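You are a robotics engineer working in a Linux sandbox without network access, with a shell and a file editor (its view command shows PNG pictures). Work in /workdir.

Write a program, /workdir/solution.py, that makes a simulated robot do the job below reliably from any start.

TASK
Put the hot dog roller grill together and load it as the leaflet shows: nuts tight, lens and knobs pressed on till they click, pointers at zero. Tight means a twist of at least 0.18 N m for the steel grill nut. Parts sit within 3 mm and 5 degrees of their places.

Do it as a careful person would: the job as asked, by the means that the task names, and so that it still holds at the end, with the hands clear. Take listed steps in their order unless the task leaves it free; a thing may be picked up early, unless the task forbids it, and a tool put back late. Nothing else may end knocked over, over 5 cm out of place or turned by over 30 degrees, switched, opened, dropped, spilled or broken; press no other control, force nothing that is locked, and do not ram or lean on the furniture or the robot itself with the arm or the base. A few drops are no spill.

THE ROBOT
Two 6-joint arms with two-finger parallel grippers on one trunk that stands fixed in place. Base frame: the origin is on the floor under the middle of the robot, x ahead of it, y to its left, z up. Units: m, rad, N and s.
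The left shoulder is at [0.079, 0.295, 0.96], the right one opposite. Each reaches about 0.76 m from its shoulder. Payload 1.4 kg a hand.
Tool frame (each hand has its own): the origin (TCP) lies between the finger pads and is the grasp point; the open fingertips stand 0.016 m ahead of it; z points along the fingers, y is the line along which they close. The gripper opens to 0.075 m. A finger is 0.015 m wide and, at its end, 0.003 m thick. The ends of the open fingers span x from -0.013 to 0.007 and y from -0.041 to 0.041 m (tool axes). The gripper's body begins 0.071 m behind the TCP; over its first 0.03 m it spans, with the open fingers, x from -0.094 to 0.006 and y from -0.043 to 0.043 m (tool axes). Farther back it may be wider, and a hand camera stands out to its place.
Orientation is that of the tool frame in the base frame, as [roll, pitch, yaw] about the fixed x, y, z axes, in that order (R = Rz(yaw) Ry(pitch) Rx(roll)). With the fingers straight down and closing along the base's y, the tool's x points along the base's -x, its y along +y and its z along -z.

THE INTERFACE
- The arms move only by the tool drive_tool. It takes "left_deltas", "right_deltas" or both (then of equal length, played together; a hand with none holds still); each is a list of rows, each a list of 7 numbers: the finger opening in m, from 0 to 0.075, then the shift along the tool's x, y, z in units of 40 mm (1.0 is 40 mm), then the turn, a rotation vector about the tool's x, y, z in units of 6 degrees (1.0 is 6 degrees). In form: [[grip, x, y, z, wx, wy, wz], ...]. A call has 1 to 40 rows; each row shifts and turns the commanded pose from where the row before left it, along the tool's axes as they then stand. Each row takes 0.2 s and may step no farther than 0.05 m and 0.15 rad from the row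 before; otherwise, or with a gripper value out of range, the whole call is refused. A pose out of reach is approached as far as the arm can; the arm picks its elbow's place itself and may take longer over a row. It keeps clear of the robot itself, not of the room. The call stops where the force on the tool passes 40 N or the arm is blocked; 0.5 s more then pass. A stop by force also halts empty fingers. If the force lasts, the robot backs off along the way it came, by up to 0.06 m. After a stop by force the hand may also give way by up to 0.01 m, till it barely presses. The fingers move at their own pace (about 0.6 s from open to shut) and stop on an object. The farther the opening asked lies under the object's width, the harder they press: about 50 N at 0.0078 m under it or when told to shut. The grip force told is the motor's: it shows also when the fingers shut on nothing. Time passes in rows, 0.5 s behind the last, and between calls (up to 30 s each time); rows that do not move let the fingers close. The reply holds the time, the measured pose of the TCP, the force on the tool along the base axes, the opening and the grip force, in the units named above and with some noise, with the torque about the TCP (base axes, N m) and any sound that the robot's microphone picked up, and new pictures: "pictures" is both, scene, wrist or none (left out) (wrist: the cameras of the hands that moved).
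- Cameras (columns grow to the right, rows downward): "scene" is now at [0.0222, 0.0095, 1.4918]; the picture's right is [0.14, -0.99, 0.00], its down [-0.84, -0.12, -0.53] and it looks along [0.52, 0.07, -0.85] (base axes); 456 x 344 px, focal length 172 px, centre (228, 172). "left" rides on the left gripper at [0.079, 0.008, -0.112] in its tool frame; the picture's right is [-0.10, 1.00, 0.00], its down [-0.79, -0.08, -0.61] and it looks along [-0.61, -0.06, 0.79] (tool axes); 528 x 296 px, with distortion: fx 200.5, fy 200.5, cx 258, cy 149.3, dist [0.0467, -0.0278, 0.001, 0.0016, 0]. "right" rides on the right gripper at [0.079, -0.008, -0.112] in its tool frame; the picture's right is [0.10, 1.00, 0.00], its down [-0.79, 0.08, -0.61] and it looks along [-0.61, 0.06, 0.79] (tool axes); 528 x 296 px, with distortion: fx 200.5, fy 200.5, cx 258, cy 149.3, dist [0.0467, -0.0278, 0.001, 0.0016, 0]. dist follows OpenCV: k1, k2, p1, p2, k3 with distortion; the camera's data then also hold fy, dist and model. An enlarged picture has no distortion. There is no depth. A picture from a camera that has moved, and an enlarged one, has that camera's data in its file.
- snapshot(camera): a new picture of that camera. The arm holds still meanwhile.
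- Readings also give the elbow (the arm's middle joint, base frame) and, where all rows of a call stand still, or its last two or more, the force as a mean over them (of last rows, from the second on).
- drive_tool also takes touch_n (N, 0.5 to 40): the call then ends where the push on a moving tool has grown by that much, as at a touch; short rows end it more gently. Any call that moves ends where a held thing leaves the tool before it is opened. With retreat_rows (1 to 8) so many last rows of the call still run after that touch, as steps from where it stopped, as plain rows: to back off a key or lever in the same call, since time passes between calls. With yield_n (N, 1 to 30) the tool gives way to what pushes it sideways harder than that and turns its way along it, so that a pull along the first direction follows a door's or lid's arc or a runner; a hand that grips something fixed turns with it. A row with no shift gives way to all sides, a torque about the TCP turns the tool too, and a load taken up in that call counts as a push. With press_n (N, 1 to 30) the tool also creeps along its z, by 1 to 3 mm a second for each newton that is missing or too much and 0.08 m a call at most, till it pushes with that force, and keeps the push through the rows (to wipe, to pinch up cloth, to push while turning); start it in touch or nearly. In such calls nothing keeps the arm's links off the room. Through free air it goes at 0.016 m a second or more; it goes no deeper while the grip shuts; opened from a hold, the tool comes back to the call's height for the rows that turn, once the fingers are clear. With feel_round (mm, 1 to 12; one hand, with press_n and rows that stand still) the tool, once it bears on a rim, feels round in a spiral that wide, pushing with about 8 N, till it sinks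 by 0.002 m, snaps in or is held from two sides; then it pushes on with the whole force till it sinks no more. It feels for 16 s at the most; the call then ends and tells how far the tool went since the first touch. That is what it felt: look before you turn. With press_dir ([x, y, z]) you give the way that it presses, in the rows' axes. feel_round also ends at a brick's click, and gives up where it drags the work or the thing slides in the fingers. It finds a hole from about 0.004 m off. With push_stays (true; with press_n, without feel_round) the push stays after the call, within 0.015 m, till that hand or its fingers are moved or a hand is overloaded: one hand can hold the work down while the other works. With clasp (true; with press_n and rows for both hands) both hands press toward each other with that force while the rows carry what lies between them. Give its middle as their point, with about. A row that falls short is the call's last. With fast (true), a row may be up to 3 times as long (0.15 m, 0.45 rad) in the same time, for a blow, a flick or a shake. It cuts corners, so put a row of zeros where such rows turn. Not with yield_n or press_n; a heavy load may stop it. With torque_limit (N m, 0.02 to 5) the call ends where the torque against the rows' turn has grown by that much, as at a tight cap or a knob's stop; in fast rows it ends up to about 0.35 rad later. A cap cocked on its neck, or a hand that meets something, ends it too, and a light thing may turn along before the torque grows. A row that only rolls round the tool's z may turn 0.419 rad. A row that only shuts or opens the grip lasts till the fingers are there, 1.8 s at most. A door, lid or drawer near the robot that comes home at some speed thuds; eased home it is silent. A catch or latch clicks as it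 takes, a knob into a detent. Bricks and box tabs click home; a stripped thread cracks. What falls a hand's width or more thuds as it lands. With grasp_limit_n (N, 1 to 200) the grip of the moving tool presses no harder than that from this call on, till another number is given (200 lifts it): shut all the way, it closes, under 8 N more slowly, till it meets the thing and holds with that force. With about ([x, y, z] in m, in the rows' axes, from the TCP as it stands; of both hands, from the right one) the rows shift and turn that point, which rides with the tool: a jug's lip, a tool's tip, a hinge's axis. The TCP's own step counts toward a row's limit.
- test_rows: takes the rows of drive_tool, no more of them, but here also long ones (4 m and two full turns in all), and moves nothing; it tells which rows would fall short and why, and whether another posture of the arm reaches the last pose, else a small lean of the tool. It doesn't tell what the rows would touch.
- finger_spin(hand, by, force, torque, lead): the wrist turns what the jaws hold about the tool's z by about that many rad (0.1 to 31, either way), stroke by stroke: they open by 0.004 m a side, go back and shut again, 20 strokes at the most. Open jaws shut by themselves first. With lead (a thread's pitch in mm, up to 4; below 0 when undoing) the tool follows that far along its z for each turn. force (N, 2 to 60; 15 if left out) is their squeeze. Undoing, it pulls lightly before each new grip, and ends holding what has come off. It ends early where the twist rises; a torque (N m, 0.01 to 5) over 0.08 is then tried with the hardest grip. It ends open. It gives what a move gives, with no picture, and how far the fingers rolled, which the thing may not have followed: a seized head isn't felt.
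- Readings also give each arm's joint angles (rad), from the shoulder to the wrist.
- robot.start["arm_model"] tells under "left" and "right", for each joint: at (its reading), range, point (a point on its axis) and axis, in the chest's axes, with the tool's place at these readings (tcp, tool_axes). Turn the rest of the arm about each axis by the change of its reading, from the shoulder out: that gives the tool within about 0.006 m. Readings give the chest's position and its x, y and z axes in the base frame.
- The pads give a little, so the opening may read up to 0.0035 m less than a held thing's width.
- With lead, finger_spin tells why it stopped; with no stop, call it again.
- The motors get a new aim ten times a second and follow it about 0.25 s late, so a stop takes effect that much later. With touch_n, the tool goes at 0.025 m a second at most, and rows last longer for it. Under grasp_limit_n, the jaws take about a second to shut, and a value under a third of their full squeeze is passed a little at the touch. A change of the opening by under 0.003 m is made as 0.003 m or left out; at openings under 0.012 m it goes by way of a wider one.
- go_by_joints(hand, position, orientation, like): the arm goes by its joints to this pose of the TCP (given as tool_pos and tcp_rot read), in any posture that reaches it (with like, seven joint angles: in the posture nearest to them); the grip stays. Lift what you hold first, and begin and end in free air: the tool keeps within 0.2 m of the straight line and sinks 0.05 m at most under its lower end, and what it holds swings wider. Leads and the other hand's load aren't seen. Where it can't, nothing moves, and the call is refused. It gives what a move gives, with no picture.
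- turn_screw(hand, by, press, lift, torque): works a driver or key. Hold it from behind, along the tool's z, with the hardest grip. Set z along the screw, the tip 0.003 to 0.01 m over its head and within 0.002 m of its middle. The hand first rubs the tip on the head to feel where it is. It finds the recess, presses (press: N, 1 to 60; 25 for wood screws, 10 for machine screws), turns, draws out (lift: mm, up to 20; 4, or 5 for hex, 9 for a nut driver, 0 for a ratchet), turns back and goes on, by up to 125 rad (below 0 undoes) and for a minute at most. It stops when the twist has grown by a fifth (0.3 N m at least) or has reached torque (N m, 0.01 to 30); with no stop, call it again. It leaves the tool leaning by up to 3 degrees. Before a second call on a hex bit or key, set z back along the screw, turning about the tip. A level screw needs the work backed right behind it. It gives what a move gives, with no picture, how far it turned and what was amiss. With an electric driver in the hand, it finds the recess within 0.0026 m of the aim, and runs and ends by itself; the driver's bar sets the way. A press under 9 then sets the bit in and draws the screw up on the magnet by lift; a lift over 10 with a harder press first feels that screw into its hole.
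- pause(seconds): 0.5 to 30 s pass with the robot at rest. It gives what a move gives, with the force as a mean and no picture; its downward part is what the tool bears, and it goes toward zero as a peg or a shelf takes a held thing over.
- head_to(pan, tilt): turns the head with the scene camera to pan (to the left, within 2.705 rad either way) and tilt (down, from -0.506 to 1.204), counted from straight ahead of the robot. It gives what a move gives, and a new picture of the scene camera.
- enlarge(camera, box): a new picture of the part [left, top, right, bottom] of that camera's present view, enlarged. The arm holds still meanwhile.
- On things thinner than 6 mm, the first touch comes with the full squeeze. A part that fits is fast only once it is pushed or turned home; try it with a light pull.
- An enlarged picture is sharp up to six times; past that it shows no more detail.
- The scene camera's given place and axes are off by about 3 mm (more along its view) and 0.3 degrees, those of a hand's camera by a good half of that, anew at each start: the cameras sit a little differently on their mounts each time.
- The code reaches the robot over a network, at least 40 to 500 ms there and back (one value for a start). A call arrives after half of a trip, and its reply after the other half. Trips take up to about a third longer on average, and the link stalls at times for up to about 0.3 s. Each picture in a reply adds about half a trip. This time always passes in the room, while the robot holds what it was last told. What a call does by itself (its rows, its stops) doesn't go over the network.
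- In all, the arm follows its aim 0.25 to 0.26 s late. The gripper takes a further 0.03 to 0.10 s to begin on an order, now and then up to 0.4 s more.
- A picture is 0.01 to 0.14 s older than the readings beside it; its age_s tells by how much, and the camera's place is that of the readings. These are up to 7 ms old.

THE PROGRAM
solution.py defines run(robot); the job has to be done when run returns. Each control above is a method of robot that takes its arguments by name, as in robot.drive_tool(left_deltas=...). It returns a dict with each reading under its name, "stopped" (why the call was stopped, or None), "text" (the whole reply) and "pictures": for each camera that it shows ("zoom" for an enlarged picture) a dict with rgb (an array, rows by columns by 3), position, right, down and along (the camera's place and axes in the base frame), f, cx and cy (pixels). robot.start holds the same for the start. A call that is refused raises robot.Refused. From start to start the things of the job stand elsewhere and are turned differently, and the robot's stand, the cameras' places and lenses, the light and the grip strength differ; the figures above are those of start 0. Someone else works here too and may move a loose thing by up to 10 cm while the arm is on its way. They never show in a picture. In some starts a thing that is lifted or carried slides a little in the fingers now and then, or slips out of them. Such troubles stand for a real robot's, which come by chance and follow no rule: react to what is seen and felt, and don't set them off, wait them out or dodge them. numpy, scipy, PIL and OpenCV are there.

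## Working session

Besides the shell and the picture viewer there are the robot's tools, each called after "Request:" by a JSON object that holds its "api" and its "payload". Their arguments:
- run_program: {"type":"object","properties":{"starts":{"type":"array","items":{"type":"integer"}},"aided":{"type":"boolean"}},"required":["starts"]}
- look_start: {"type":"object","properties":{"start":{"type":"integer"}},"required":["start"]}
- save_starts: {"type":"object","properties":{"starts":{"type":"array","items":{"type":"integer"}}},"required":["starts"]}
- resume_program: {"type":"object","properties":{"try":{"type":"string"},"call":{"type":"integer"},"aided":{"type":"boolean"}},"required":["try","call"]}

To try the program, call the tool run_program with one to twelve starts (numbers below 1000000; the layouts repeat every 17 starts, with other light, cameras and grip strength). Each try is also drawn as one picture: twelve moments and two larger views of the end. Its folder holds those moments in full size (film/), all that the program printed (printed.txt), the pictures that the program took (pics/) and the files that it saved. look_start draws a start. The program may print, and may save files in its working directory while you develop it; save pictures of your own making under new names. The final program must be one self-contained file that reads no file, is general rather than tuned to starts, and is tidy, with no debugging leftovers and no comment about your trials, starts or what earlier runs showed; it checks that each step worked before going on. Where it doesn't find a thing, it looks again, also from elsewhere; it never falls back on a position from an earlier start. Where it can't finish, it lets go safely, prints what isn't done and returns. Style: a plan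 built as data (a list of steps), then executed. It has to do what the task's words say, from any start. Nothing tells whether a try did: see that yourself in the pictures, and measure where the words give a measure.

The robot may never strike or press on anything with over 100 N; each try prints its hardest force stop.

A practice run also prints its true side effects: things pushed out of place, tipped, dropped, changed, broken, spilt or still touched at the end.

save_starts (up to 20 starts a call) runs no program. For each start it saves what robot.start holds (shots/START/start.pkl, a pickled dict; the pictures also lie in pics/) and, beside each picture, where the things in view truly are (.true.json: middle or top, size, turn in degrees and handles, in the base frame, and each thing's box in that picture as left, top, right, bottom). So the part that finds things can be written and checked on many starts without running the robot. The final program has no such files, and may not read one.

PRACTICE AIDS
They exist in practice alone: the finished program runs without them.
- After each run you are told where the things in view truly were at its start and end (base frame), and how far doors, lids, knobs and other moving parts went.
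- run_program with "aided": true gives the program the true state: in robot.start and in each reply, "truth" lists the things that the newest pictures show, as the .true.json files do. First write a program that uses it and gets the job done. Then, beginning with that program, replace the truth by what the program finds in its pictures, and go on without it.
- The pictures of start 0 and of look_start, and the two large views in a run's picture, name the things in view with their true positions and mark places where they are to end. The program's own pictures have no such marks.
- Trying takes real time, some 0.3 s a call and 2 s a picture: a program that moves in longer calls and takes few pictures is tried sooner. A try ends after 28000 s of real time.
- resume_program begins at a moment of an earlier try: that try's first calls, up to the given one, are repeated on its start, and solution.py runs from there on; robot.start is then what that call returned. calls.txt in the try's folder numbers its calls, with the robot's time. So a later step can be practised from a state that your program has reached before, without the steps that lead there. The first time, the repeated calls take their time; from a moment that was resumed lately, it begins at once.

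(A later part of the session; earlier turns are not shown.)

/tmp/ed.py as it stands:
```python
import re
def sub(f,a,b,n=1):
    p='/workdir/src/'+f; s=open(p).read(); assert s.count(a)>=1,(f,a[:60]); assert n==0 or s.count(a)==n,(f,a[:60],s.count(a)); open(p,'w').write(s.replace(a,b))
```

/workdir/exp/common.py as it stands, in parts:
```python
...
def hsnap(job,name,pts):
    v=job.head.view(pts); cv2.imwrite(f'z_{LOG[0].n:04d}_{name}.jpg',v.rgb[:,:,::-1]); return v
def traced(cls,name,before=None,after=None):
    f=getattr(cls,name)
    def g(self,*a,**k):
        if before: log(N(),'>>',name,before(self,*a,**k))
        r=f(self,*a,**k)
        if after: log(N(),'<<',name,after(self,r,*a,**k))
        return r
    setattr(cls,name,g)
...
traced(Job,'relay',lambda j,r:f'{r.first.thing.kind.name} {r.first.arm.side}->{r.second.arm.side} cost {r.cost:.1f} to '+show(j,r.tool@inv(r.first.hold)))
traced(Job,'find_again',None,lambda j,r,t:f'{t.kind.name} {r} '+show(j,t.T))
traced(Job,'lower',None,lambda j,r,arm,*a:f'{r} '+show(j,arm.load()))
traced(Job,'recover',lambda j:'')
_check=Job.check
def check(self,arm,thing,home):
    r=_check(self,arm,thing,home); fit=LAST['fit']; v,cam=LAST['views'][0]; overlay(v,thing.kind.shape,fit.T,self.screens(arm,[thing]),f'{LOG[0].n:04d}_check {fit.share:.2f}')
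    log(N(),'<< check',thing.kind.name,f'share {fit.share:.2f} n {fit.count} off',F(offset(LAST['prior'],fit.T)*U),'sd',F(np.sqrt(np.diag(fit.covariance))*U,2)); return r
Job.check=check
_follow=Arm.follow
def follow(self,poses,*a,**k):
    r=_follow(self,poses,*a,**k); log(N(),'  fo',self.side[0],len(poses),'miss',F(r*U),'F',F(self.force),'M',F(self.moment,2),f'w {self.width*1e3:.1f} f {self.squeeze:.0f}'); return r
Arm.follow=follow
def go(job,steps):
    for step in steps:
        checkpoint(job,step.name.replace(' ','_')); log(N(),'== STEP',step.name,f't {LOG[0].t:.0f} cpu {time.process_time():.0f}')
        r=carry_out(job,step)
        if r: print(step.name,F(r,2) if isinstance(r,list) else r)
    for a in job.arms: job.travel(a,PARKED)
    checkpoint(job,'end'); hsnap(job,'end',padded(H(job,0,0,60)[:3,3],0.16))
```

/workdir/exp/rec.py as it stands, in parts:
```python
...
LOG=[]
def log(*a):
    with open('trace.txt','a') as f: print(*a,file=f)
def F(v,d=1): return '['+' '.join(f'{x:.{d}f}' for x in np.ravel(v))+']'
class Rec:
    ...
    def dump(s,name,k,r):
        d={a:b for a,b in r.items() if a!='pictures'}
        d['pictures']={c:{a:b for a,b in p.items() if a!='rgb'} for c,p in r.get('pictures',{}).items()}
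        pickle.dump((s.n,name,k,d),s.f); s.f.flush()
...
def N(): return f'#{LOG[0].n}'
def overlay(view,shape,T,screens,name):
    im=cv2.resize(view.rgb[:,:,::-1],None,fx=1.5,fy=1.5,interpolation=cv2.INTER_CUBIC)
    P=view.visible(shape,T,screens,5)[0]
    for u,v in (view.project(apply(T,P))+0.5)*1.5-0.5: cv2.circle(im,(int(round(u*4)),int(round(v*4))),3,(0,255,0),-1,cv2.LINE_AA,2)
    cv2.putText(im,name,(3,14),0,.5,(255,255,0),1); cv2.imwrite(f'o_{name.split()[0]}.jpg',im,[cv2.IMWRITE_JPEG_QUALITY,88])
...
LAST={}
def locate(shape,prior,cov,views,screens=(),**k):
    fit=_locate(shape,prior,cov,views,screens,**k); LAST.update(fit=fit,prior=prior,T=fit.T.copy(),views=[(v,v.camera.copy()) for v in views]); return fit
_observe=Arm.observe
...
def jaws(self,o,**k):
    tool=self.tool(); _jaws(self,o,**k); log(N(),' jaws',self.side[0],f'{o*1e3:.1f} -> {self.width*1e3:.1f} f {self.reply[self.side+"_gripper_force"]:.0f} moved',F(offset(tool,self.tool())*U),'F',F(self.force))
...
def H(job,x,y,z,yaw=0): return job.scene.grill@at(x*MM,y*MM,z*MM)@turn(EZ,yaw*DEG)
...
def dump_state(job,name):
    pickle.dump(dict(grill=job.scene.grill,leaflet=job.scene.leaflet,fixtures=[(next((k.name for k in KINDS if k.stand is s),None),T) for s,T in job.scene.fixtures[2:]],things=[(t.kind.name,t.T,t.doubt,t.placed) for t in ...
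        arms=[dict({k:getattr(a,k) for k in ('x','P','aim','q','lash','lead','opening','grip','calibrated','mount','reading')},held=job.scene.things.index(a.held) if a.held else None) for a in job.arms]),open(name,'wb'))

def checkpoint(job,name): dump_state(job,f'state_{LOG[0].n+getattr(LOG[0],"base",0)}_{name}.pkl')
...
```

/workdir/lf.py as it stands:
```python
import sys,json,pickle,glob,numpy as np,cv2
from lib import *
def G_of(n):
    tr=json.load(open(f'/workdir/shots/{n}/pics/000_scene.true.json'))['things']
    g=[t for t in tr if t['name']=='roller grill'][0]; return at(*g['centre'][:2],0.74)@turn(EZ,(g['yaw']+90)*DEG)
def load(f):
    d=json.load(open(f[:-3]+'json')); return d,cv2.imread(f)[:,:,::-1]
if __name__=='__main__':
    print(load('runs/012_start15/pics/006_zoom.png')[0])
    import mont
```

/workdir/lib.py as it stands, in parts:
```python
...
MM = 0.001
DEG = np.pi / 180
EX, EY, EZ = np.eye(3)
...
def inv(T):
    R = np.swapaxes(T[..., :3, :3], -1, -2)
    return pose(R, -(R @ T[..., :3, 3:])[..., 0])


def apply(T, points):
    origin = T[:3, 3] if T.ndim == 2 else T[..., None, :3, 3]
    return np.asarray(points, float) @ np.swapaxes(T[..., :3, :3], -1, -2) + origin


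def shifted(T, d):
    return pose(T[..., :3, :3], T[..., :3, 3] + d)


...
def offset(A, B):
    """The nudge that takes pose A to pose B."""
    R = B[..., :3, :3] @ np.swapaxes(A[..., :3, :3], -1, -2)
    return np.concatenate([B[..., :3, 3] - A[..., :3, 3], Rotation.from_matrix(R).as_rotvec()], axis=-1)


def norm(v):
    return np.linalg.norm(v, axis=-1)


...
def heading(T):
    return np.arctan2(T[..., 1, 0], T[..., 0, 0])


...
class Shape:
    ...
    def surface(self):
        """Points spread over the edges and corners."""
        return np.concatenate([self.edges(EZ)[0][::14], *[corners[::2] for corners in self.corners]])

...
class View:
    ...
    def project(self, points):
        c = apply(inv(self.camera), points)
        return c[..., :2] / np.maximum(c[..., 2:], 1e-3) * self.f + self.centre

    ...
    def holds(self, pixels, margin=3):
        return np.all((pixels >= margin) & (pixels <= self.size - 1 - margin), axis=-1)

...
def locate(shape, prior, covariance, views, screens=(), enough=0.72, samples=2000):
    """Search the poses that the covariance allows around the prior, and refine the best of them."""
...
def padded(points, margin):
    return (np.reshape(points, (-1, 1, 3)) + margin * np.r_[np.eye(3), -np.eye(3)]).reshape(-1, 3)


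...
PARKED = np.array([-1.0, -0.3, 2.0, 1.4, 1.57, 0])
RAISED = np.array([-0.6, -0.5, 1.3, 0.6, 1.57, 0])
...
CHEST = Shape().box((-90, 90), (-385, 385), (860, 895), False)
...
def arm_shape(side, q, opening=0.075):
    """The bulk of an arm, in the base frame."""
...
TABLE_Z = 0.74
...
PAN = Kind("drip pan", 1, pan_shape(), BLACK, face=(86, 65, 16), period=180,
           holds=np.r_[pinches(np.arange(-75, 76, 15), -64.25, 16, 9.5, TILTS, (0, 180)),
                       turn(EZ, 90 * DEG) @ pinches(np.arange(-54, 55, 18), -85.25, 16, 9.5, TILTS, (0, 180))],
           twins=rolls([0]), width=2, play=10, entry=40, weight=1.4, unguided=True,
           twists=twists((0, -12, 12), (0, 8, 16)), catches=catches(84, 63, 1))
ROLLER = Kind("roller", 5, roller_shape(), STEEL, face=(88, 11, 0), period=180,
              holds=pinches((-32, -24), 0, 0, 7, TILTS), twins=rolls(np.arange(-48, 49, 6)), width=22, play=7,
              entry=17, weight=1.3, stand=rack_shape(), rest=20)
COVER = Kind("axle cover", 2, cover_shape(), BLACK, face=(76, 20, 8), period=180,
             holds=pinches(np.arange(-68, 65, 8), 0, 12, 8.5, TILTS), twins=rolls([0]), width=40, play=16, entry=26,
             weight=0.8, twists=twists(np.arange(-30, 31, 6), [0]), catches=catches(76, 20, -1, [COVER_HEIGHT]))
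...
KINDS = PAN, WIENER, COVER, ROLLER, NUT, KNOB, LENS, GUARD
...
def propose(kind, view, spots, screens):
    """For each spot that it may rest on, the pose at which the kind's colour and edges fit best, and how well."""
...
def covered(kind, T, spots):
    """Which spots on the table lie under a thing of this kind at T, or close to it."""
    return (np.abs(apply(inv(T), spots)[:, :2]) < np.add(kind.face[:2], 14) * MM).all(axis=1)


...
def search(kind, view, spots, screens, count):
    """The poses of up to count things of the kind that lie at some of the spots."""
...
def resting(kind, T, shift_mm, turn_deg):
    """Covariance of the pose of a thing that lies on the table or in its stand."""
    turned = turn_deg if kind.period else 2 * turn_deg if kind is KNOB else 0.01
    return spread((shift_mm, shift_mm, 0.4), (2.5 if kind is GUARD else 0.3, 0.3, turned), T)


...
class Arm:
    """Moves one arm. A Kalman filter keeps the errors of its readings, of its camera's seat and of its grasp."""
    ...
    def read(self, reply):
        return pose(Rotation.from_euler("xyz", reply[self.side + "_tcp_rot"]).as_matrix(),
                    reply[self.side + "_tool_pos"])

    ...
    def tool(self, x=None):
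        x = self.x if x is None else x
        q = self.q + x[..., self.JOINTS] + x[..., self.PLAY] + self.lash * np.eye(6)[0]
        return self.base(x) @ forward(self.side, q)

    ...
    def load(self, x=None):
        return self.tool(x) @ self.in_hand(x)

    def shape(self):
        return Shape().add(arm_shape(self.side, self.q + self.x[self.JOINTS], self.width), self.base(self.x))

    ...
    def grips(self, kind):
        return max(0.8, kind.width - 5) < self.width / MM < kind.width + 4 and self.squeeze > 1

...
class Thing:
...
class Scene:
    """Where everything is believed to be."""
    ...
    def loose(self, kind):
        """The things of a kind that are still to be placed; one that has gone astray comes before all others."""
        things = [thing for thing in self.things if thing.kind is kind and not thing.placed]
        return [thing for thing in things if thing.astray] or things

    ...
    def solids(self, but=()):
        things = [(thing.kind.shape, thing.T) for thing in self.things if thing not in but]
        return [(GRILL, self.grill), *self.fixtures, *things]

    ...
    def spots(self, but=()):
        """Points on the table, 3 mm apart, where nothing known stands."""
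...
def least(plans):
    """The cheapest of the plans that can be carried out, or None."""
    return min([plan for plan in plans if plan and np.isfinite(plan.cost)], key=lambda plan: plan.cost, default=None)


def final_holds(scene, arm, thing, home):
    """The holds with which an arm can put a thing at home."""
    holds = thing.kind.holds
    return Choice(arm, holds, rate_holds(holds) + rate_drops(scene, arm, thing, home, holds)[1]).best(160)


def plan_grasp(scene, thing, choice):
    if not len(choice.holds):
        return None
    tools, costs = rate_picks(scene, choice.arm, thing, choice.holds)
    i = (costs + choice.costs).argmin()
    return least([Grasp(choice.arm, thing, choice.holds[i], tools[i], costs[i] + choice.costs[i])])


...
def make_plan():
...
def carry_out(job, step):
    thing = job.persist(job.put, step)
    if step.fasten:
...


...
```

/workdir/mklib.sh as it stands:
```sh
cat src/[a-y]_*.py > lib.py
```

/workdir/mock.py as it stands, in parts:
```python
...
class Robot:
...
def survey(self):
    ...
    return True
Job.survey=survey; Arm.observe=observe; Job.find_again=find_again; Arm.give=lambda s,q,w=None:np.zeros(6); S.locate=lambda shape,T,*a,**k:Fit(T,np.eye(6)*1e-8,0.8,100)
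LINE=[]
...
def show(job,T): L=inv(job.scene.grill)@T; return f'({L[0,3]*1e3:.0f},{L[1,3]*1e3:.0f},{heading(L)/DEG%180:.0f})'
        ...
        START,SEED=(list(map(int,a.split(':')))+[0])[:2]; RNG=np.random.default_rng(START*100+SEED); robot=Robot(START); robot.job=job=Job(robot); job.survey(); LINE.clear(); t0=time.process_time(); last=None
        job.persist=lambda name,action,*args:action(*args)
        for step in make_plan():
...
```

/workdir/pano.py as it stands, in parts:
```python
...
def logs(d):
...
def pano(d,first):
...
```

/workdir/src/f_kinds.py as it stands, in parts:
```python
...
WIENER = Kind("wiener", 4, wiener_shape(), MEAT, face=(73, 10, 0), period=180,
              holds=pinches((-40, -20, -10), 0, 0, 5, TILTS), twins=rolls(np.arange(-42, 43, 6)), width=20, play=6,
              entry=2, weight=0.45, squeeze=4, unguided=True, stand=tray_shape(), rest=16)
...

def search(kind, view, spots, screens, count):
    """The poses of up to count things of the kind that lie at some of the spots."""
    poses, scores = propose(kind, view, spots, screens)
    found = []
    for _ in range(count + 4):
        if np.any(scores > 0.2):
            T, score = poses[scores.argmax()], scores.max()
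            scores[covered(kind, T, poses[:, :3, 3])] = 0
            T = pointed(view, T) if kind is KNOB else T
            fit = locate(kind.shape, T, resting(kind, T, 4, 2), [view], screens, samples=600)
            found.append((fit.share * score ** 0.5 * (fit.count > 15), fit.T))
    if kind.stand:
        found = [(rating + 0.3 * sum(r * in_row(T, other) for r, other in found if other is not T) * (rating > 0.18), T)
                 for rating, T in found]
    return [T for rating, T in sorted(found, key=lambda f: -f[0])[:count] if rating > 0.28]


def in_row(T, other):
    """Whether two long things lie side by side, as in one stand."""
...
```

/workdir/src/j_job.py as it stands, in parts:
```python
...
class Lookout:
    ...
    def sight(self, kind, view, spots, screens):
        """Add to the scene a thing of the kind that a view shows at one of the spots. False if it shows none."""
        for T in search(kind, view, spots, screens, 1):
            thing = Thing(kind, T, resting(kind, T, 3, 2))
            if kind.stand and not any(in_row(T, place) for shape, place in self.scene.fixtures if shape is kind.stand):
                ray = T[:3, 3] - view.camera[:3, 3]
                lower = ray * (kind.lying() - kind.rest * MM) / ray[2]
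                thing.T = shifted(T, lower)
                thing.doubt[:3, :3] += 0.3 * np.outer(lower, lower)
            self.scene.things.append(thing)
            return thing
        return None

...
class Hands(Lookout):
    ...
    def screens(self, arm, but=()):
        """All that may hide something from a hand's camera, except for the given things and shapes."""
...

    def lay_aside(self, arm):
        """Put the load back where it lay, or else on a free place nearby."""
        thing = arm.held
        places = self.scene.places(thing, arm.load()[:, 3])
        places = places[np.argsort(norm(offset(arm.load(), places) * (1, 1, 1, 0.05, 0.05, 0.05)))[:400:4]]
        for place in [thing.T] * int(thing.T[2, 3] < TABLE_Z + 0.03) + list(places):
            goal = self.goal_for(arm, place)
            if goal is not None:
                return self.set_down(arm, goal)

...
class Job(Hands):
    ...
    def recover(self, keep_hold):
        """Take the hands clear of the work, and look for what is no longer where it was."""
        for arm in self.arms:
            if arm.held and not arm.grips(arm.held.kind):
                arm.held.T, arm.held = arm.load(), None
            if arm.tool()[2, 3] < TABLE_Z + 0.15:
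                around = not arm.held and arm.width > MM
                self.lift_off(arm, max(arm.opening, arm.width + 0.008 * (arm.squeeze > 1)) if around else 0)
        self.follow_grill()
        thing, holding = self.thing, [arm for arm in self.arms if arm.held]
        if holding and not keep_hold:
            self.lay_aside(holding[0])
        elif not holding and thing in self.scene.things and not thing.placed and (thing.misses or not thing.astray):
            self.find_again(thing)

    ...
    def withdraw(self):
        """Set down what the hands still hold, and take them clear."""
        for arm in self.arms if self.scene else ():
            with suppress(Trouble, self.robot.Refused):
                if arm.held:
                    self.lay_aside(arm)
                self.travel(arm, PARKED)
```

```bash
cd /workdir && python3 - <<'E'
import sys; sys.path.insert(0,'/tmp')
from ed import sub
sub('j_job.py','''        """Add to the scene a thing of the kind that a view shows at one of the spots. False if it shows none."""''','''        """Add to the scene a thing of the kind that a view shows at one of the spots. Returns it, or None."""''')
sub('j_job.py','''    def lay_aside(self, arm):
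        """Put the load back where it lay, or else on a free place nearby."""
        thing = arm.held
        places = self.scene.places(thing, arm.load()[:, 3])
        places = places[np.argsort(norm(offset(arm.load(), places) * (1, 1, 1, 0.05, 0.05, 0.05)))[:400:4]]
        for place in [thing.T] * int(thing.T[2, 3] < TABLE_Z + 0.03) + list(places):
''','''    def lay_aside(self, arm, for_good=False):
        """Put the load back where it lay, or else on a free place nearby."""
        thing = arm.held
        places = [thing.T] if thing.T[2, 3] < TABLE_Z + 0.03 else []
        if for_good or not thing.kind.stand:
            free = self.scene.places(thing, arm.load()[:, 3])
            places += list(free[np.argsort(norm(offset(arm.load(), free) * np.repeat((1, 0.05), 3)))[:800:4]])
        for place in places:
''')
sub('j_job.py','''                    self.lay_aside(arm)
                self.travel''','''                    self.lay_aside(arm, for_good=True)
                self.travel''')
sub('j_job.py','''            if arm.held and not arm.grips(arm.held.kind):
                arm.held.T, arm.held = arm.load(), None
''','''            if arm.held:
                with suppress(Trouble):
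                    arm.jaws(0)
                if not arm.grips(arm.held.kind):
                    arm.held.T, arm.held = arm.load(), None
''')
s=open('/workdir/exp/common.py').read()
a=s.index('_check=Job.check'); 
s=s[:a]+'''_check=Job.check
def check(self,arm,thing,home):
    LAST['fit']=None
    try: return _check(self,arm,thing,home)
    finally:
        fit=LAST['fit']
        if fit is not None and LAST['shape'] is thing.kind.shape:
            sc=self.screens(arm,[thing]); prior,views,cov=LAST['prior'],LAST['views'],LAST['cov']
            for i,(v,cam) in enumerate(views): overlay(v,thing.kind.shape,fit.T,sc,f'{LOG[0].n:04d}_check{i} {fit.share:.2f}')
            log(N(),'<< check',thing.kind.name,f'share {fit.share:.2f} n {fit.count} off',F(offset(prior,fit.T)*U),'sd',F(np.sqrt(np.diag(fit.covariance))*U,2))
            keep=[(v.__dict__.pop('maps'),v.__dict__.update(maps={})) for v,c in views]
            pickle.dump((thing.kind.name,prior,cov,[({k:x for k,x in v.__dict__.items() if k not in('image','screens')},[(sh.__dict__,T,m) for sh,T,m in v.screens]) for v,c in views],self.scene.grill,[(t.kind.name,t.T) for t in self.scene.things if t is not thing],arm.tool(),arm.width),open(f'chk_{LOG[0].n:04d}.pkl','wb'))
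Job.check=check
_over=Job.overview
def overview(self):
    try: return _over(self)
    finally: fit=LAST['fit']; log(N(),'OVER',f'share {fit.share:.2f} n {fit.count} off',F(offset(LAST['prior'],fit.T)*U))
Job.overview=overview
_follow=Arm.follow
def follow(self,o,poses,*a,**k):
    r=_follow(self,o,poses,*a,**k); log(N(),'  fo',self.side[0],len(poses),'miss',F(r*U),'F',F(self.force),'M',F(self.moment,2),f'w {self.width*1e3:.1f} f {self.squeeze:.0f} t {LOG[0].t:.0f}'); return r
Arm.follow=follow
_tw=Arm.twist_about
def tw(self,p): r=_tw(self,p); log(N(),f'  twist {r:.2f} yaw {heading(self.tool())/DEG:.1f}'); return r
Arm.twist_about=tw
traced(Job,'lay_aside',lambda j,*a,**k:'')
traced(Job,'wring',lambda j,*a:'',lambda j,r,*a:r)
traced(Job,'press',lambda j,*a:'')
traced(Job,'sight',None,lambda j,r,k,*a:f'{k.name} '+(show(j,r.T) if r else 'none'))
_print=print
def print(*a): _print(N(),*a); log(N(),'!!',*a)
def go(job,steps):
    fails=0
    try:
        for step in steps:
            checkpoint(job,step.name.replace(' ','_')); log(N(),'== STEP',step.name,f't {LOG[0].t:.0f} cpu {time.process_time():.0f}')
            try: carry_out(job,step)
            except Trouble as e:
                print('GAVE UP',step.name,e); fails+=1
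                if fails>1 or any(a.held for a in job.arms): break
                for t in job.scene.things:
                    if t.astray: t.astray,t.placed=False,True
    finally:
        job.withdraw(); checkpoint(job,'end'); hsnap(job,'end',padded(H(job,0,0,60)[:3,3],0.16)); print(f'END t {LOG[0].t:.0f} cpu {time.process_time():.0f}')
'''
s=s.replace("traced(Job,'find_again',None,lambda j,r,t:f'{t.kind.name} {r} '+show(j,t.T))","traced(Job,'find_again',lambda j,t:f'{t.kind.name} '+show(j,t.T))").replace("traced(Job,'recover',lambda j:'')","traced(Job,'recover',lambda j,**k:k)")
open('/workdir/exp/common.py','w').write(s)
s=open('/workdir/exp/rec.py').read()
s=s.replace("LAST.update(fit=fit,","LAST.update(shape=shape,cov=cov,fit=fit,").replace("(t.kind.name,t.T,t.doubt,t.placed)","(t.kind.name,t.T,t.doubt,t.placed,t.astray)")
open('/workdir/exp/rec.py','w').write(s)
s=open('/workdir/mock.py').read()
s=s.replace("Job.survey=survey;","Job.overview=lambda s:None; Job.wring=lambda *a:True; Job.survey=survey;").replace("lambda name,action,*args:action(*args)","lambda action,*args,**k:action(*args)")
open('/workdir/mock.py','w').write(s)
E
cat > pano2.py <<'E'
from pano import *
import time
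for d in sys.argv[1:]:
    st,v=pano('runs/'+d,3); sc=Scene(st['grill'],st['leaflet']); scr=[(s,T,.002) for s,T in sc.solids()[:2]]+[(s,np.eye(4),.008) for s in (CHEST,arm_shape('left',PARKED),arm_shape('right',PARKED))]
    t0=time.process_time(); im=v.rgb[:,:,::-1].copy()
    for kind in KINDS:
        for T in search(kind,v,sc.spots(),scr,kind.count):
            sc.things.append(Thing(kind,T,None))
            for u,w in v.project(apply(T,kind.shape.surface())): cv2.circle(im,(int(u),int(w)),1,(0,255,0),-1)
    print(d,[sum(t.kind is k for t in sc.things) for k in KINDS],time.process_time()-t0,[np.round((inv(sc.leaflet)@t.T)[:2,3]*1e3).tolist() for t in sc.things if t.kind is ROLLER]); cv2.imwrite('v/a.png',im)
E
sh mklib.sh; python3 pano2.py 017_start6 017_start7 017_start2; sh pm.sh 0 2
```

```text
017_start6 [1, 4, 2, 5, 2, 2, 1, 1] 17.618783907 [[-174.0, 434.0], [-187.0, 335.0], [-181.0, 385.0], [-194.0, 285.0], [-200.0, 234.0]]
017_start7 [1, 4, 2, 5, 2, 2, 1, 1] 16.256641806 [[-213.0, 188.0], [-208.0, 340.0], [-210.0, 290.0], [-207.0, 390.0], [-211.0, 239.0]]
017_start2 [1, 4, 1, 4, 2, 2, 1, 1] 21.582648474000003 [[-176.0, 195.0], [-174.0, 301.0], [-176.0, 247.0], [-261.0, -263.0]]
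0 |pan RELAY r5 r6 |rol l5 l5 l4 l4 l3 |cov l8 RELAY l18 l8 |nut l2 r3 |len l3 |kno l3 r3 |gua r4 |wie **FAIL no hand gets hold of the wiener (-102,-188,0)** r8 r6 r4 t 636 cpu 22
2 |pan PULL l8 |rol l2 l3 l3 l3 l3 |cov l3 l9 |nut l1 l2 |len l2 |kno l3 l3 |gua RELAYair r4 l4 |wie l2 l3 l5 RELAYair r3 l5 t 681 cpu 30
```

View /workdir/v/a.png

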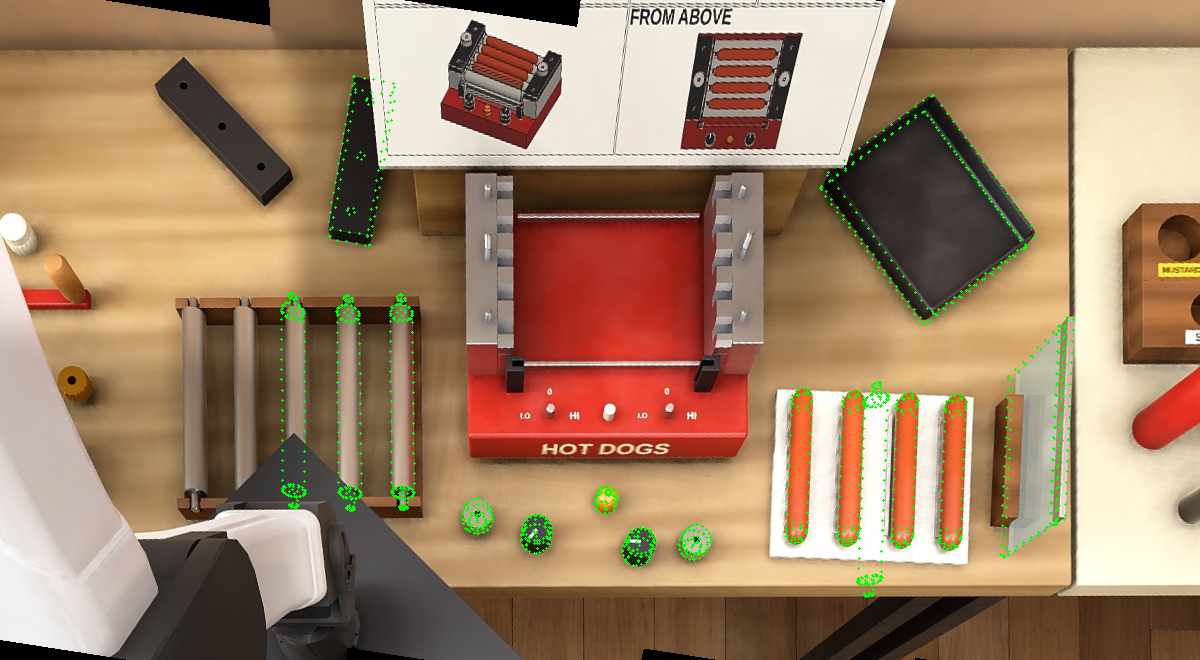

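```bash
cd /workdir && python3 - <<'E'
import sys; sys.path.insert(0,'/tmp')
from ed import sub
sub('f_kinds.py','''    if kind.stand:
        found = [(rating + 0.3 * sum(r * in_row(T, other) for r, other in found if other is not T) * (rating > 0.18), T)
                 for rating, T in found]
''','''    if kind.stand and count > 1:
        mates = [sum(in_row(T, other) for rating, other in found if rating > 0.25) for _, T in found]
        found = [(rating + 0.1, T) for (rating, T), n in zip(found, mates) if n > max(mates) / 2]
''')
E
sed -i "s/arm_shape('left',PARKED)/arm_shape('left',RAISED if d.endswith('2') else PARKED)/" pano2.py; sh mklib.sh; python3 pano2.py 017_start2 &
cat > /tmp/w.py <<'E'
import sys; sys.argv=['x']; exec(open('/workdir/mock.py').read().split("if __name__")[0])
for START in (0,6):
  SEED=0; robot=Robot(START); robot.job=job=Job(robot); job.survey(); sc=job.scene
  for st in make_plan()[:-4]:
    t=sc.loose(st.kind)[0]; t.T,t.placed=job.home(st),True
  for st in make_plan()[-4:]:
    for drop in (5,8):
        home=shifted(job.home(st),drop*MM*EZ); th=sc.loose(WIENER); out=[]
        for arm in job.arms:
            f=final_holds(sc,arm,th[0],home); g=least(plan_grasp(sc,t,f) for t in th)
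            out.append((arm.side,len(f.holds),f.costs[:1].round(1),(f.holds[:1,0,3]*1e3).round(),np.round(np.arccos(-f.holds[:1,2,2])/DEG),g and round(g.cost,1)))
        print(START,st.name,drop,out)
    t=th[0]; t.T,t.placed=job.home(st),True
E
python3 /tmp/w.py; wait
```

```text
0 wiener 1 5 [('left', 0, array([], dtype=float64), array([], dtype=float64), array([], dtype=float64), None), ('right', 0, array([], dtype=float64), array([], dtype=float64), array([], dtype=float64), None)]
0 wiener 1 8 [('left', 28, array([5.6]), array([-20.]), array([40.]), np.float64(7.6)), ('right', 23, array([6.2]), array([-21.]), array([45.]), np.float64(6.6))]
0 wiener 2 5 [('left', 7, array([6.6]), array([-21.]), array([45.]), np.float64(11.5)), ('right', 4, array([8.]), array([-31.]), array([45.]), np.float64(8.5))]
0 wiener 2 8 [('left', 34, array([3.9]), array([-5.]), array([20.]), np.float64(9.6)), ('right', 30, array([4.5]), array([-20.]), array([40.]), np.float64(5.0))]
0 wiener 3 5 [('left', 23, array([4.7]), array([-21.]), array([45.]), None), ('right', 16, array([5.4]), array([-20.]), array([40.]), np.float64(5.9))]
0 wiener 3 8 [('left', 34, array([3.1]), array([-16.]), array([25.]), None), ('right', 30, array([3.5]), array([-17.]), array([30.]), np.float64(3.8))]
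0 wiener 4 5 [('left', 26, array([3.5]), array([-18.]), array([35.]), None), ('right', 21, array([3.9]), array([-20.]), array([40.]), np.float64(4.3))]
0 wiener 4 8 [('left', 31, array([2.7]), array([-16.]), array([25.]), None), ('right', 26, array([2.9]), array([-15.]), array([20.]), np.float64(3.2))]
6 wiener 1 5 [('left', 0, array([], dtype=float64), array([], dtype=float64), array([], dtype=float64), None), ('right', 0, array([], dtype=float64), array([], dtype=float64), array([], dtype=float64), None)]
6 wiener 1 8 [('left', 28, array([5.6]), array([-20.]), array([40.]), np.float64(7.6)), ('right', 23, array([6.2]), array([-21.]), array([45.]), np.float64(6.6))]
6 wiener 2 5 [('left', 7, array([6.6]), array([-21.]), array([45.]), np.float64(11.6)), ('right', 4, array([8.]), array([-31.]), array([45.]), np.float64(8.5))]
6 wiener 2 8 [('left', 34, array([3.9]), array([-5.]), array([20.]), np.float64(9.7)), ('right', 30, array([4.5]), array([-20.]), array([40.]), np.float64(5.0))]
6 wiener 3 5 [('left', 23, array([4.7]), array([-21.]), array([45.]), None), ('right', 16, array([5.4]), array([-20.]), array([40.]), np.float64(5.9))]
6 wiener 3 8 [('left', 34, array([3.1]), array([-16.]), array([25.]), None), ('right', 30, array([3.5]), array([-17.]), array([30.]), np.float64(3.8))]
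6 wiener 4 5 [('left', 26, array([3.5]), array([-18.]), array([35.]), None), ('right', 21, array([3.9]), array([-20.]), array([40.]), np.float64(4.3))]
6 wiener 4 8 [('left', 31, array([2.7]), array([-16.]), array([25.]), None), ('right', 26, array([2.9]), array([-15.]), array([20.]), np.float64(3.2))]
017_start2 [1, 4, 2, 4, 2, 2, 1, 1] 19.982418535 [[-176.0, 195.0], [-177.0, 347.0], [-175.0, 402.0], [-176.0, 247.0]]
```

```bash
cd /workdir && sed -i 's/drop=5/drop=8/' src/k_plan.py && sh mklib.sh && cat > /tmp/w.py <<'E'
import sys; sys.path.insert(0,'/workdir')
from pano import *
d='017_start2'; st,v=pano('runs/'+d,3); sc=Scene(st['grill'],st['leaflet']); scr=[(s,T,.002) for s,T in sc.solids()[:2]]+[(s,np.eye(4),.008) for s in (CHEST,arm_shape('left',RAISED),arm_shape('right',PARKED))]
K={k.name:k for k in KINDS}; sc.things=[Thing(K[n],T,None) for n,T,*_ in st['things'] if K[n] in (PAN,WIENER,COVER)]
kind=ROLLER; poses,scores=propose(kind,v,sc.spots(),scr)
for _ in range(12):
    T,score=poses[scores.argmax()],scores.max(); scores[covered(kind,T,poses[:,:3,3])]=0
    fit=locate(kind.shape,T,resting(kind,T,4,2),[v],scr,samples=600); L=inv(sc.leaflet)@fit.T
    print(np.round(L[:2,3]*1e3),round(heading(L)/DEG),round(score,2),round(fit.share,2),fit.count,round(fit.share*score**.5,2))
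E
python3 /tmp/w.py
```

```text
[-176.  195.] 1 0.64 0.76 119 0.61
[-175.  402.] 1 0.55 0.53 66 0.39
[-177.  347.] 1 0.54 0.63 86 0.46
[-176.  247.] 1 0.54 0.46 122 0.34
[-190. -443.] -2 0.46 0.29 127 0.19
[-261. -263.] -2 0.42 0.34 123 0.22
[-246. -214.] 0 0.41 0.26 121 0.17
[-342. -197.] 90 0.41 0.43 117 0.27
[-269. -469.] 0 0.37 0.32 125 0.2
[-177.  297.] 1 0.37 0.45 88 0.27
[  85. -469.] -2 0.35 0.16 132 0.09
[178. 220.] 3 0.35 0.0 5 0.0
```

```bash
cd /workdir && python3 - <<'E'
import sys; sys.path.insert(0,'/tmp')
from ed import sub
sub('f_kinds.py','''    if kind.stand and count > 1:
        mates = [sum(in_row(T, other) for rating, other in found if rating > 0.25) for _, T in found]
        found = [(rating + 0.1, T) for (rating, T), n in zip(found, mates) if n > max(mates) / 2]
''','''    if kind.stand:
        row = stands or [T for rating, T in found if rating > 0.3]
        mates = [sum(in_row(T, other) for other in row) for _, T in found]
        found = [(rating + (0.08 if n > max(mates) / 2 else -0.04), T) for (rating, T), n in zip(found, mates)]
''')
sub('f_kinds.py','''def search(kind, view, spots, screens, count):
    """The poses of up to count things of the kind that lie at some of the spots."""''','''def search(kind, view, spots, screens, count, stands=()):
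    """The poses of up to count things of the kind at some of the spots. Those in a row or a known stand are likelier."""''')
sub('f_kinds.py','range(count + 4)','range(count + 7 if kind.stand else count + 4)')
sub('j_job.py','''        for T in search(kind, view, spots, screens, 1):
            thing = Thing(kind, T, resting(kind, T, 3, 2))
            if kind.stand and not any(in_row(T, place) for shape, place in self.scene.fixtures if shape is kind.stand):
''','''        stands = [place for shape, place in self.scene.fixtures if shape is kind.stand]
        for T in search(kind, view, spots, screens, 1, stands):
            thing = Thing(kind, T, resting(kind, T, 3, 2))
            if stands and not any(in_row(T, place) for place in stands):
''')
E
sh mklib.sh; python3 pano2.py 017_start2 & sh pm.sh 0; wait; sh mk.sh e13
```

```text
017_start2 [1, 4, 2, 5, 2, 2, 1, 1] 20.220187955 [[-176.0, 195.0], [-177.0, 347.0], [-175.0, 402.0], [-176.0, 247.0], [-177.0, 297.0]]
0 |pan RELAY r5 r6 |rol l5 l5 l4 l4 l3 |cov l8 RELAY l18 l8 |nut l2 r3 |len l3 |kno l3 r3 |gua r4 |wie r7 r5 r4 r3 t 661 cpu 22
```

```bash
cd /workdir && ls && wc -l src/*.py exp/e13.py exp/rec.py exp/common.py && cat exp/e13.py && cat mk.sh
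```

```text
armerr.pkl
armerr.py
armfit.py
armfit2.py
armfit3.py
ba0.py
dbg.py
dev.py
exp
feas.py
fitgrill.py
fitparts.py
gp.pkl
lf.py
lf2.py
lf3.py
lf4.py
lib.py
lib_old.py
mk.sh
mklib.sh
mock.py
mock_more.py
models0.py
models1.py
mont.py
panfit.py
panfit2.py
pano.py
pano2.py
pics
pm.sh
rel.py
rep.py
runs
shots
solution.py
src
src_ctx3
src_ctx4
src_ctx5
start0
survey_dev.py
t1.py
t2.py
topview.py
track.py
v
   107 src/a_geom.py
   129 src/b_shape.py
   176 src/c_kit.py
   218 src/d_vision.py
    79 src/e_kinematics.py
   174 src/f_kinds.py
   217 src/g_arm.py
    70 src/h_head.py
   370 src/i_scene.py
   513 src/j_job.py
    46 src/k_plan.py
    43 src/kin0.py
     3 exp/e13.py
    75 exp/rec.py
    68 exp/common.py
  2288 total
def run(robot):
    robot=Rec(robot); job=begin(robot); job.survey(); sc=job.scene
    say([sum(t.kind is k for t in sc.things) for k in KINDS]); go(job,make_plan())
sh mklib.sh; cat lib.py exp/rec.py exp/common.py exp/$1.py > solution.py; python3 -c "import ast;ast.parse(open('solution.py').read())"
```

```bash
cd /workdir && cat exp/common.py exp/rec.py
```

```text
def which(robot):
    import glob
    for f in glob.glob('/workdir/shots/*/start.pkl'):
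        s=pickle.load(open(f,'rb'))
        if norm(np.subtract(s['left_tool_pos'],robot.start['left_tool_pos']))+norm(s['pictures']['scene']['position']-np.array(robot.start['pictures']['scene']['position']))<0.0015: return int(f.split('/')[-2])
def snap(job,arm,name,pts):
    v=arm.view(pts); cv2.imwrite(f'z_{LOG[0].n:04d}_{name}.jpg',v.rgb[:,:,::-1]); return v
def hsnap(job,name,pts):
    v=job.head.view(pts); cv2.imwrite(f'z_{LOG[0].n:04d}_{name}.jpg',v.rgb[:,:,::-1]); return v
def traced(cls,name,before=None,after=None):
    f=getattr(cls,name)
    def g(self,*a,**k):
        if before: log(N(),'>>',name,before(self,*a,**k))
        r=f(self,*a,**k)
        if after: log(N(),'<<',name,after(self,r,*a,**k))
        return r
    setattr(cls,name,g)
def tilt(T): return np.arccos(-T[2,2])/DEG
traced(Job,'pick',lambda j,g,*a:f'{g.thing.kind.name} {g.arm.side} cost {g.cost:.1f} hold {F(g.hold[:3,3]*1e3,0)} tilt {tilt(g.hold):.0f} lean {lean(g.tool):.0f} '+show(j,g.thing.T))
traced(Job,'pull',lambda j,p:f'{p.thing.kind.name} {p.arm.side} cost {p.cost:.1f} tilt {tilt(p.start):.0f} push {p.push} '+show(j,p.thing.T)+' way '+F(p.way*1e3,0)+' to '+show(j,p.end),lambda j,r,p:show(j,p.thing.T))
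traced(Job,'relay',lambda j,r:f'{r.first.thing.kind.name} {r.first.arm.side}->{r.second.arm.side} cost {r.cost:.1f} to '+show(j,r.tool@inv(r.first.hold)))
traced(Job,'find_again',lambda j,t:f'{t.kind.name} '+show(j,t.T))
traced(Job,'lower',None,lambda j,r,arm,*a:f'{r} '+show(j,arm.load()))
traced(Job,'recover',lambda j,**k:k)
_check=Job.check
def check(self,arm,thing,home):
    LAST['fit']=None
    try: return _check(self,arm,thing,home)
    finally:
        fit=LAST['fit']
        if fit is not None and LAST['shape'] is thing.kind.shape:
            sc=self.screens(arm,[thing]); prior,views,cov=LAST['prior'],LAST['views'],LAST['cov']
            for i,(v,cam) in enumerate(views): overlay(v,thing.kind.shape,fit.T,sc,f'{LOG[0].n:04d}_check{i} {fit.share:.2f}')
            log(N(),'<< check',thing.kind.name,f'share {fit.share:.2f} n {fit.count} off',F(offset(prior,fit.T)*U),'sd',F(np.sqrt(np.diag(fit.covariance))*U,2))
            keep=[(v.__dict__.pop('maps'),v.__dict__.update(maps={})) for v,c in views]
            pickle.dump((thing.kind.name,prior,cov,[({k:x for k,x in v.__dict__.items() if k not in('image','screens')},[(sh.__dict__,T,m) for sh,T,m in v.screens]) for v,c in views],self.scene.grill,[(t.kind.name,t.T) for t in self.scene.things if t is not thing],arm.tool(),arm.width),open(f'chk_{LOG[0].n:04d}.pkl','wb'))
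Job.check=check
_over=Job.overview
def overview(self):
    try: return _over(self)
    finally: fit=LAST['fit']; log(N(),'OVER',f'share {fit.share:.2f} n {fit.count} off',F(offset(LAST['prior'],fit.T)*U))
Job.overview=overview
_follow=Arm.follow
def follow(self,o,poses,*a,**k):
    r=_follow(self,o,poses,*a,**k); log(N(),'  fo',self.side[0],len(poses),'miss',F(r*U),'F',F(self.force),'M',F(self.moment,2),f'w {self.width*1e3:.1f} f {self.squeeze:.0f} t {LOG[0].t:.0f}'); return r
Arm.follow=follow
_tw=Arm.twist_about
def tw(self,p): r=_tw(self,p); log(N(),f'  twist {r:.2f} yaw {heading(self.tool())/DEG:.1f}'); return r
Arm.twist_about=tw
traced(Job,'lay_aside',lambda j,*a,**k:'')
traced(Job,'wring',lambda j,*a:'',lambda j,r,*a:r)
traced(Job,'press',lambda j,*a:'')
traced(Job,'sight',None,lambda j,r,k,*a:f'{k.name} '+(show(j,r.T) if r else 'none'))
_print=print
def print(*a): _print(N(),*a); log(N(),'!!',*a)
def go(job,steps):
    fails=0
    try:
        for step in steps:
            checkpoint(job,step.name.replace(' ','_')); log(N(),'== STEP',step.name,f't {LOG[0].t:.0f} cpu {time.process_time():.0f}')
            try: carry_out(job,step)
            except Trouble as e:
                print('GAVE UP',step.name,e); fails+=1
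                if fails>1 or any(a.held for a in job.arms): break
                for t in job.scene.things:
                    if t.astray: t.astray,t.placed=False,True
    finally:
        job.withdraw(); checkpoint(job,'end'); hsnap(job,'end',padded(H(job,0,0,60)[:3,3],0.16)); print(f'END t {LOG[0].t:.0f} cpu {time.process_time():.0f}')
import pickle, time, os
np.set_printoptions(precision=2,suppress=True,linewidth=200)
U=np.array([1e3]*3+[57.3]*3)
LOG=[]
def log(*a):
    with open('trace.txt','a') as f: print(*a,file=f)
def F(v,d=1): return '['+' '.join(f'{x:.{d}f}' for x in np.ravel(v))+']'
class Rec:
    def __init__(s,robot):
        s.r=robot; s.start=robot.start; s.Refused=robot.Refused; s.f=open('log.pkl','wb'); s.n=0; s.dump('start',{},robot.start); s.t=0; s.job=None; s.base=0; LOG.append(s)
    def dump(s,name,k,r):
        d={a:b for a,b in r.items() if a!='pictures'}
        d['pictures']={c:{a:b for a,b in p.items() if a!='rgb'} for c,p in r.get('pictures',{}).items()}
        pickle.dump((s.n,name,k,d),s.f); s.f.flush()
    def __getattr__(s,name):
        if name.startswith('__'): raise AttributeError(name)
        def call(**k):
            r=getattr(s.r,name)(**k); s.n+=1; s.dump(name,k,r); s.t=r.get('t',s.t)
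            if r.get('stopped'): log(f'#{s.n} STOPPED',r['stopped'])
            if r.get('heard'): log(f'#{s.n} HEARD',r['heard'])
            return r
        return call
def N(): return f'#{LOG[0].n}'
def overlay(view,shape,T,screens,name):
    im=cv2.resize(view.rgb[:,:,::-1],None,fx=1.5,fy=1.5,interpolation=cv2.INTER_CUBIC)
    P=view.visible(shape,T,screens,5)[0]
    for u,v in (view.project(apply(T,P))+0.5)*1.5-0.5: cv2.circle(im,(int(round(u*4)),int(round(v*4))),3,(0,255,0),-1,cv2.LINE_AA,2)
    cv2.putText(im,name,(3,14),0,.5,(255,255,0),1); cv2.imwrite(f'o_{name.split()[0]}.jpg',im,[cv2.IMWRITE_JPEG_QUALITY,88])
def shape_name(shape): return 'grill' if shape is GRILL else next((k.name.split()[-1] for k in KINDS if k.shape is shape),'fingers')
_locate=locate
LAST={}
def locate(shape,prior,cov,views,screens=(),**k):
    fit=_locate(shape,prior,cov,views,screens,**k); LAST.update(shape=shape,cov=cov,fit=fit,prior=prior,T=fit.T.copy(),views=[(v,v.camera.copy()) for v in views]); return fit
_observe=Arm.observe
def observe(self,shape,place,views,slack,screens=(),*a,**k):
    tool=self.tool(); t0=time.process_time(); r=_observe(self,shape,place,views,slack,screens,*a,**k); fit=LAST['fit']
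    name=f'{LOG[0].n:04d}_{shape_name(shape)}'
    for i,(v,cam) in enumerate(LAST['views']):
        keep=v.camera; v.camera=cam; overlay(v,shape,LAST['T'],screens,name+'b'*i+f' {fit.share:.2f}'); v.camera=keep
    log(N(),'SEE',self.side[0],shape_name(shape),'ok' if r else 'FAIL',f'share {fit.share:.2f} n {fit.count} off',F(offset(LAST['prior'],LAST['T'])*U),'sd',F(np.sqrt(np.diag(fit.covariance))*U,2),'tool',F(offset(tool,self.tool())*U),f'{time.process_time()-t0:.1f}s')
    return r
Arm.observe=observe
_move=Arm.move
def move(self,T,*a,**k):
    way=offset(self.tool(),T); r=_move(self,T,*a,**k)
    log(N(),'  mv',self.side[0],'way',F((way*U)[:3],0),'miss',F(offset(self.tool(),T)*U),'lead',F((self.lead*U)[:3],0),'F',F(self.force),'M',F(self.moment,2),f'w {self.width*1e3:.1f}'+(' push '+F(k['push']) if 'push' in k else ''))
    return r
Arm.move=move
_swing=Arm.swing
def swing(self,path,*a,**k):
    _swing(self,path,*a,**k); log(N(),' swing',self.side[0],'q',F(self.q/DEG,0),'miss',F(offset(self.reading,self.aim)*U),f't {LOG[0].t:.0f}')
Arm.swing=swing
_jaws=Arm.jaws
def jaws(self,o,**k):
    tool=self.tool(); _jaws(self,o,**k); log(N(),' jaws',self.side[0],f'{o*1e3:.1f} -> {self.width*1e3:.1f} f {self.reply[self.side+"_gripper_force"]:.0f} moved',F(offset(tool,self.tool())*U),'F',F(self.force))
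Arm.jaws=jaws
def H(job,x,y,z,yaw=0): return job.scene.grill@at(x*MM,y*MM,z*MM)@turn(EZ,yaw*DEG)
def show(job,T): L=inv(job.scene.grill)@T; return F(L[:3,3]*1e3)+f' yaw {heading(L)/DEG:.1f}'
def say(*a): print(*a); log(N(),'==',*a)
def dump_state(job,name):
    pickle.dump(dict(grill=job.scene.grill,leaflet=job.scene.leaflet,fixtures=[(next((k.name for k in KINDS if k.stand is s),None),T) for s,T in job.scene.fixtures[2:]],things=[(t.kind.name,t.T,t.doubt,t.placed,t.astray) for t in job.scene.things],fix=job.head.fix,
        arms=[dict({k:getattr(a,k) for k in ('x','P','aim','q','lash','lead','opening','grip','calibrated','mount','reading')},held=job.scene.things.index(a.held) if a.held else None) for a in job.arms]),open(name,'wb'))

def checkpoint(job,name): dump_state(job,f'state_{LOG[0].n+getattr(LOG[0],"base",0)}_{name}.pkl')
def restore(robot,path):
    st=pickle.load(open(path,'rb')); now=robot.start; s0=int(path.split('_start')[1].split('/')[0]); robot.base=int(path.split('state_')[1].split('_')[0])
    first=pickle.load(open(os.path.dirname(path)+'/first.pkl','rb')); robot.start=first; job=Job(robot); robot.start=now
    K={k.name:k for k in KINDS}; sc=job.scene=Scene(st['grill'],st['leaflet']); sc.fixtures+=[(K[n].stand,T) for n,T in st['fixtures']]; sc.things=[Thing(K[n],*r) for n,*r in st['things']]
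    job.head.fix=st['fix']; job.head.wide.camera=job.head.wide.camera@st['fix']
    for a,d in zip(job.arms,st['arms']):
        held=d.pop('held'); a.__dict__.update(d); a.held=None if held is None else sc.things[held]
        x,P=a.x.copy(),a.P.copy(); a.note(now); a.x,a.P=x,P
    pickle.dump(first,open('first.pkl','wb')); return job
def begin(robot):
    pickle.dump(robot.start,open('first.pkl','wb')); return Job(robot)
```

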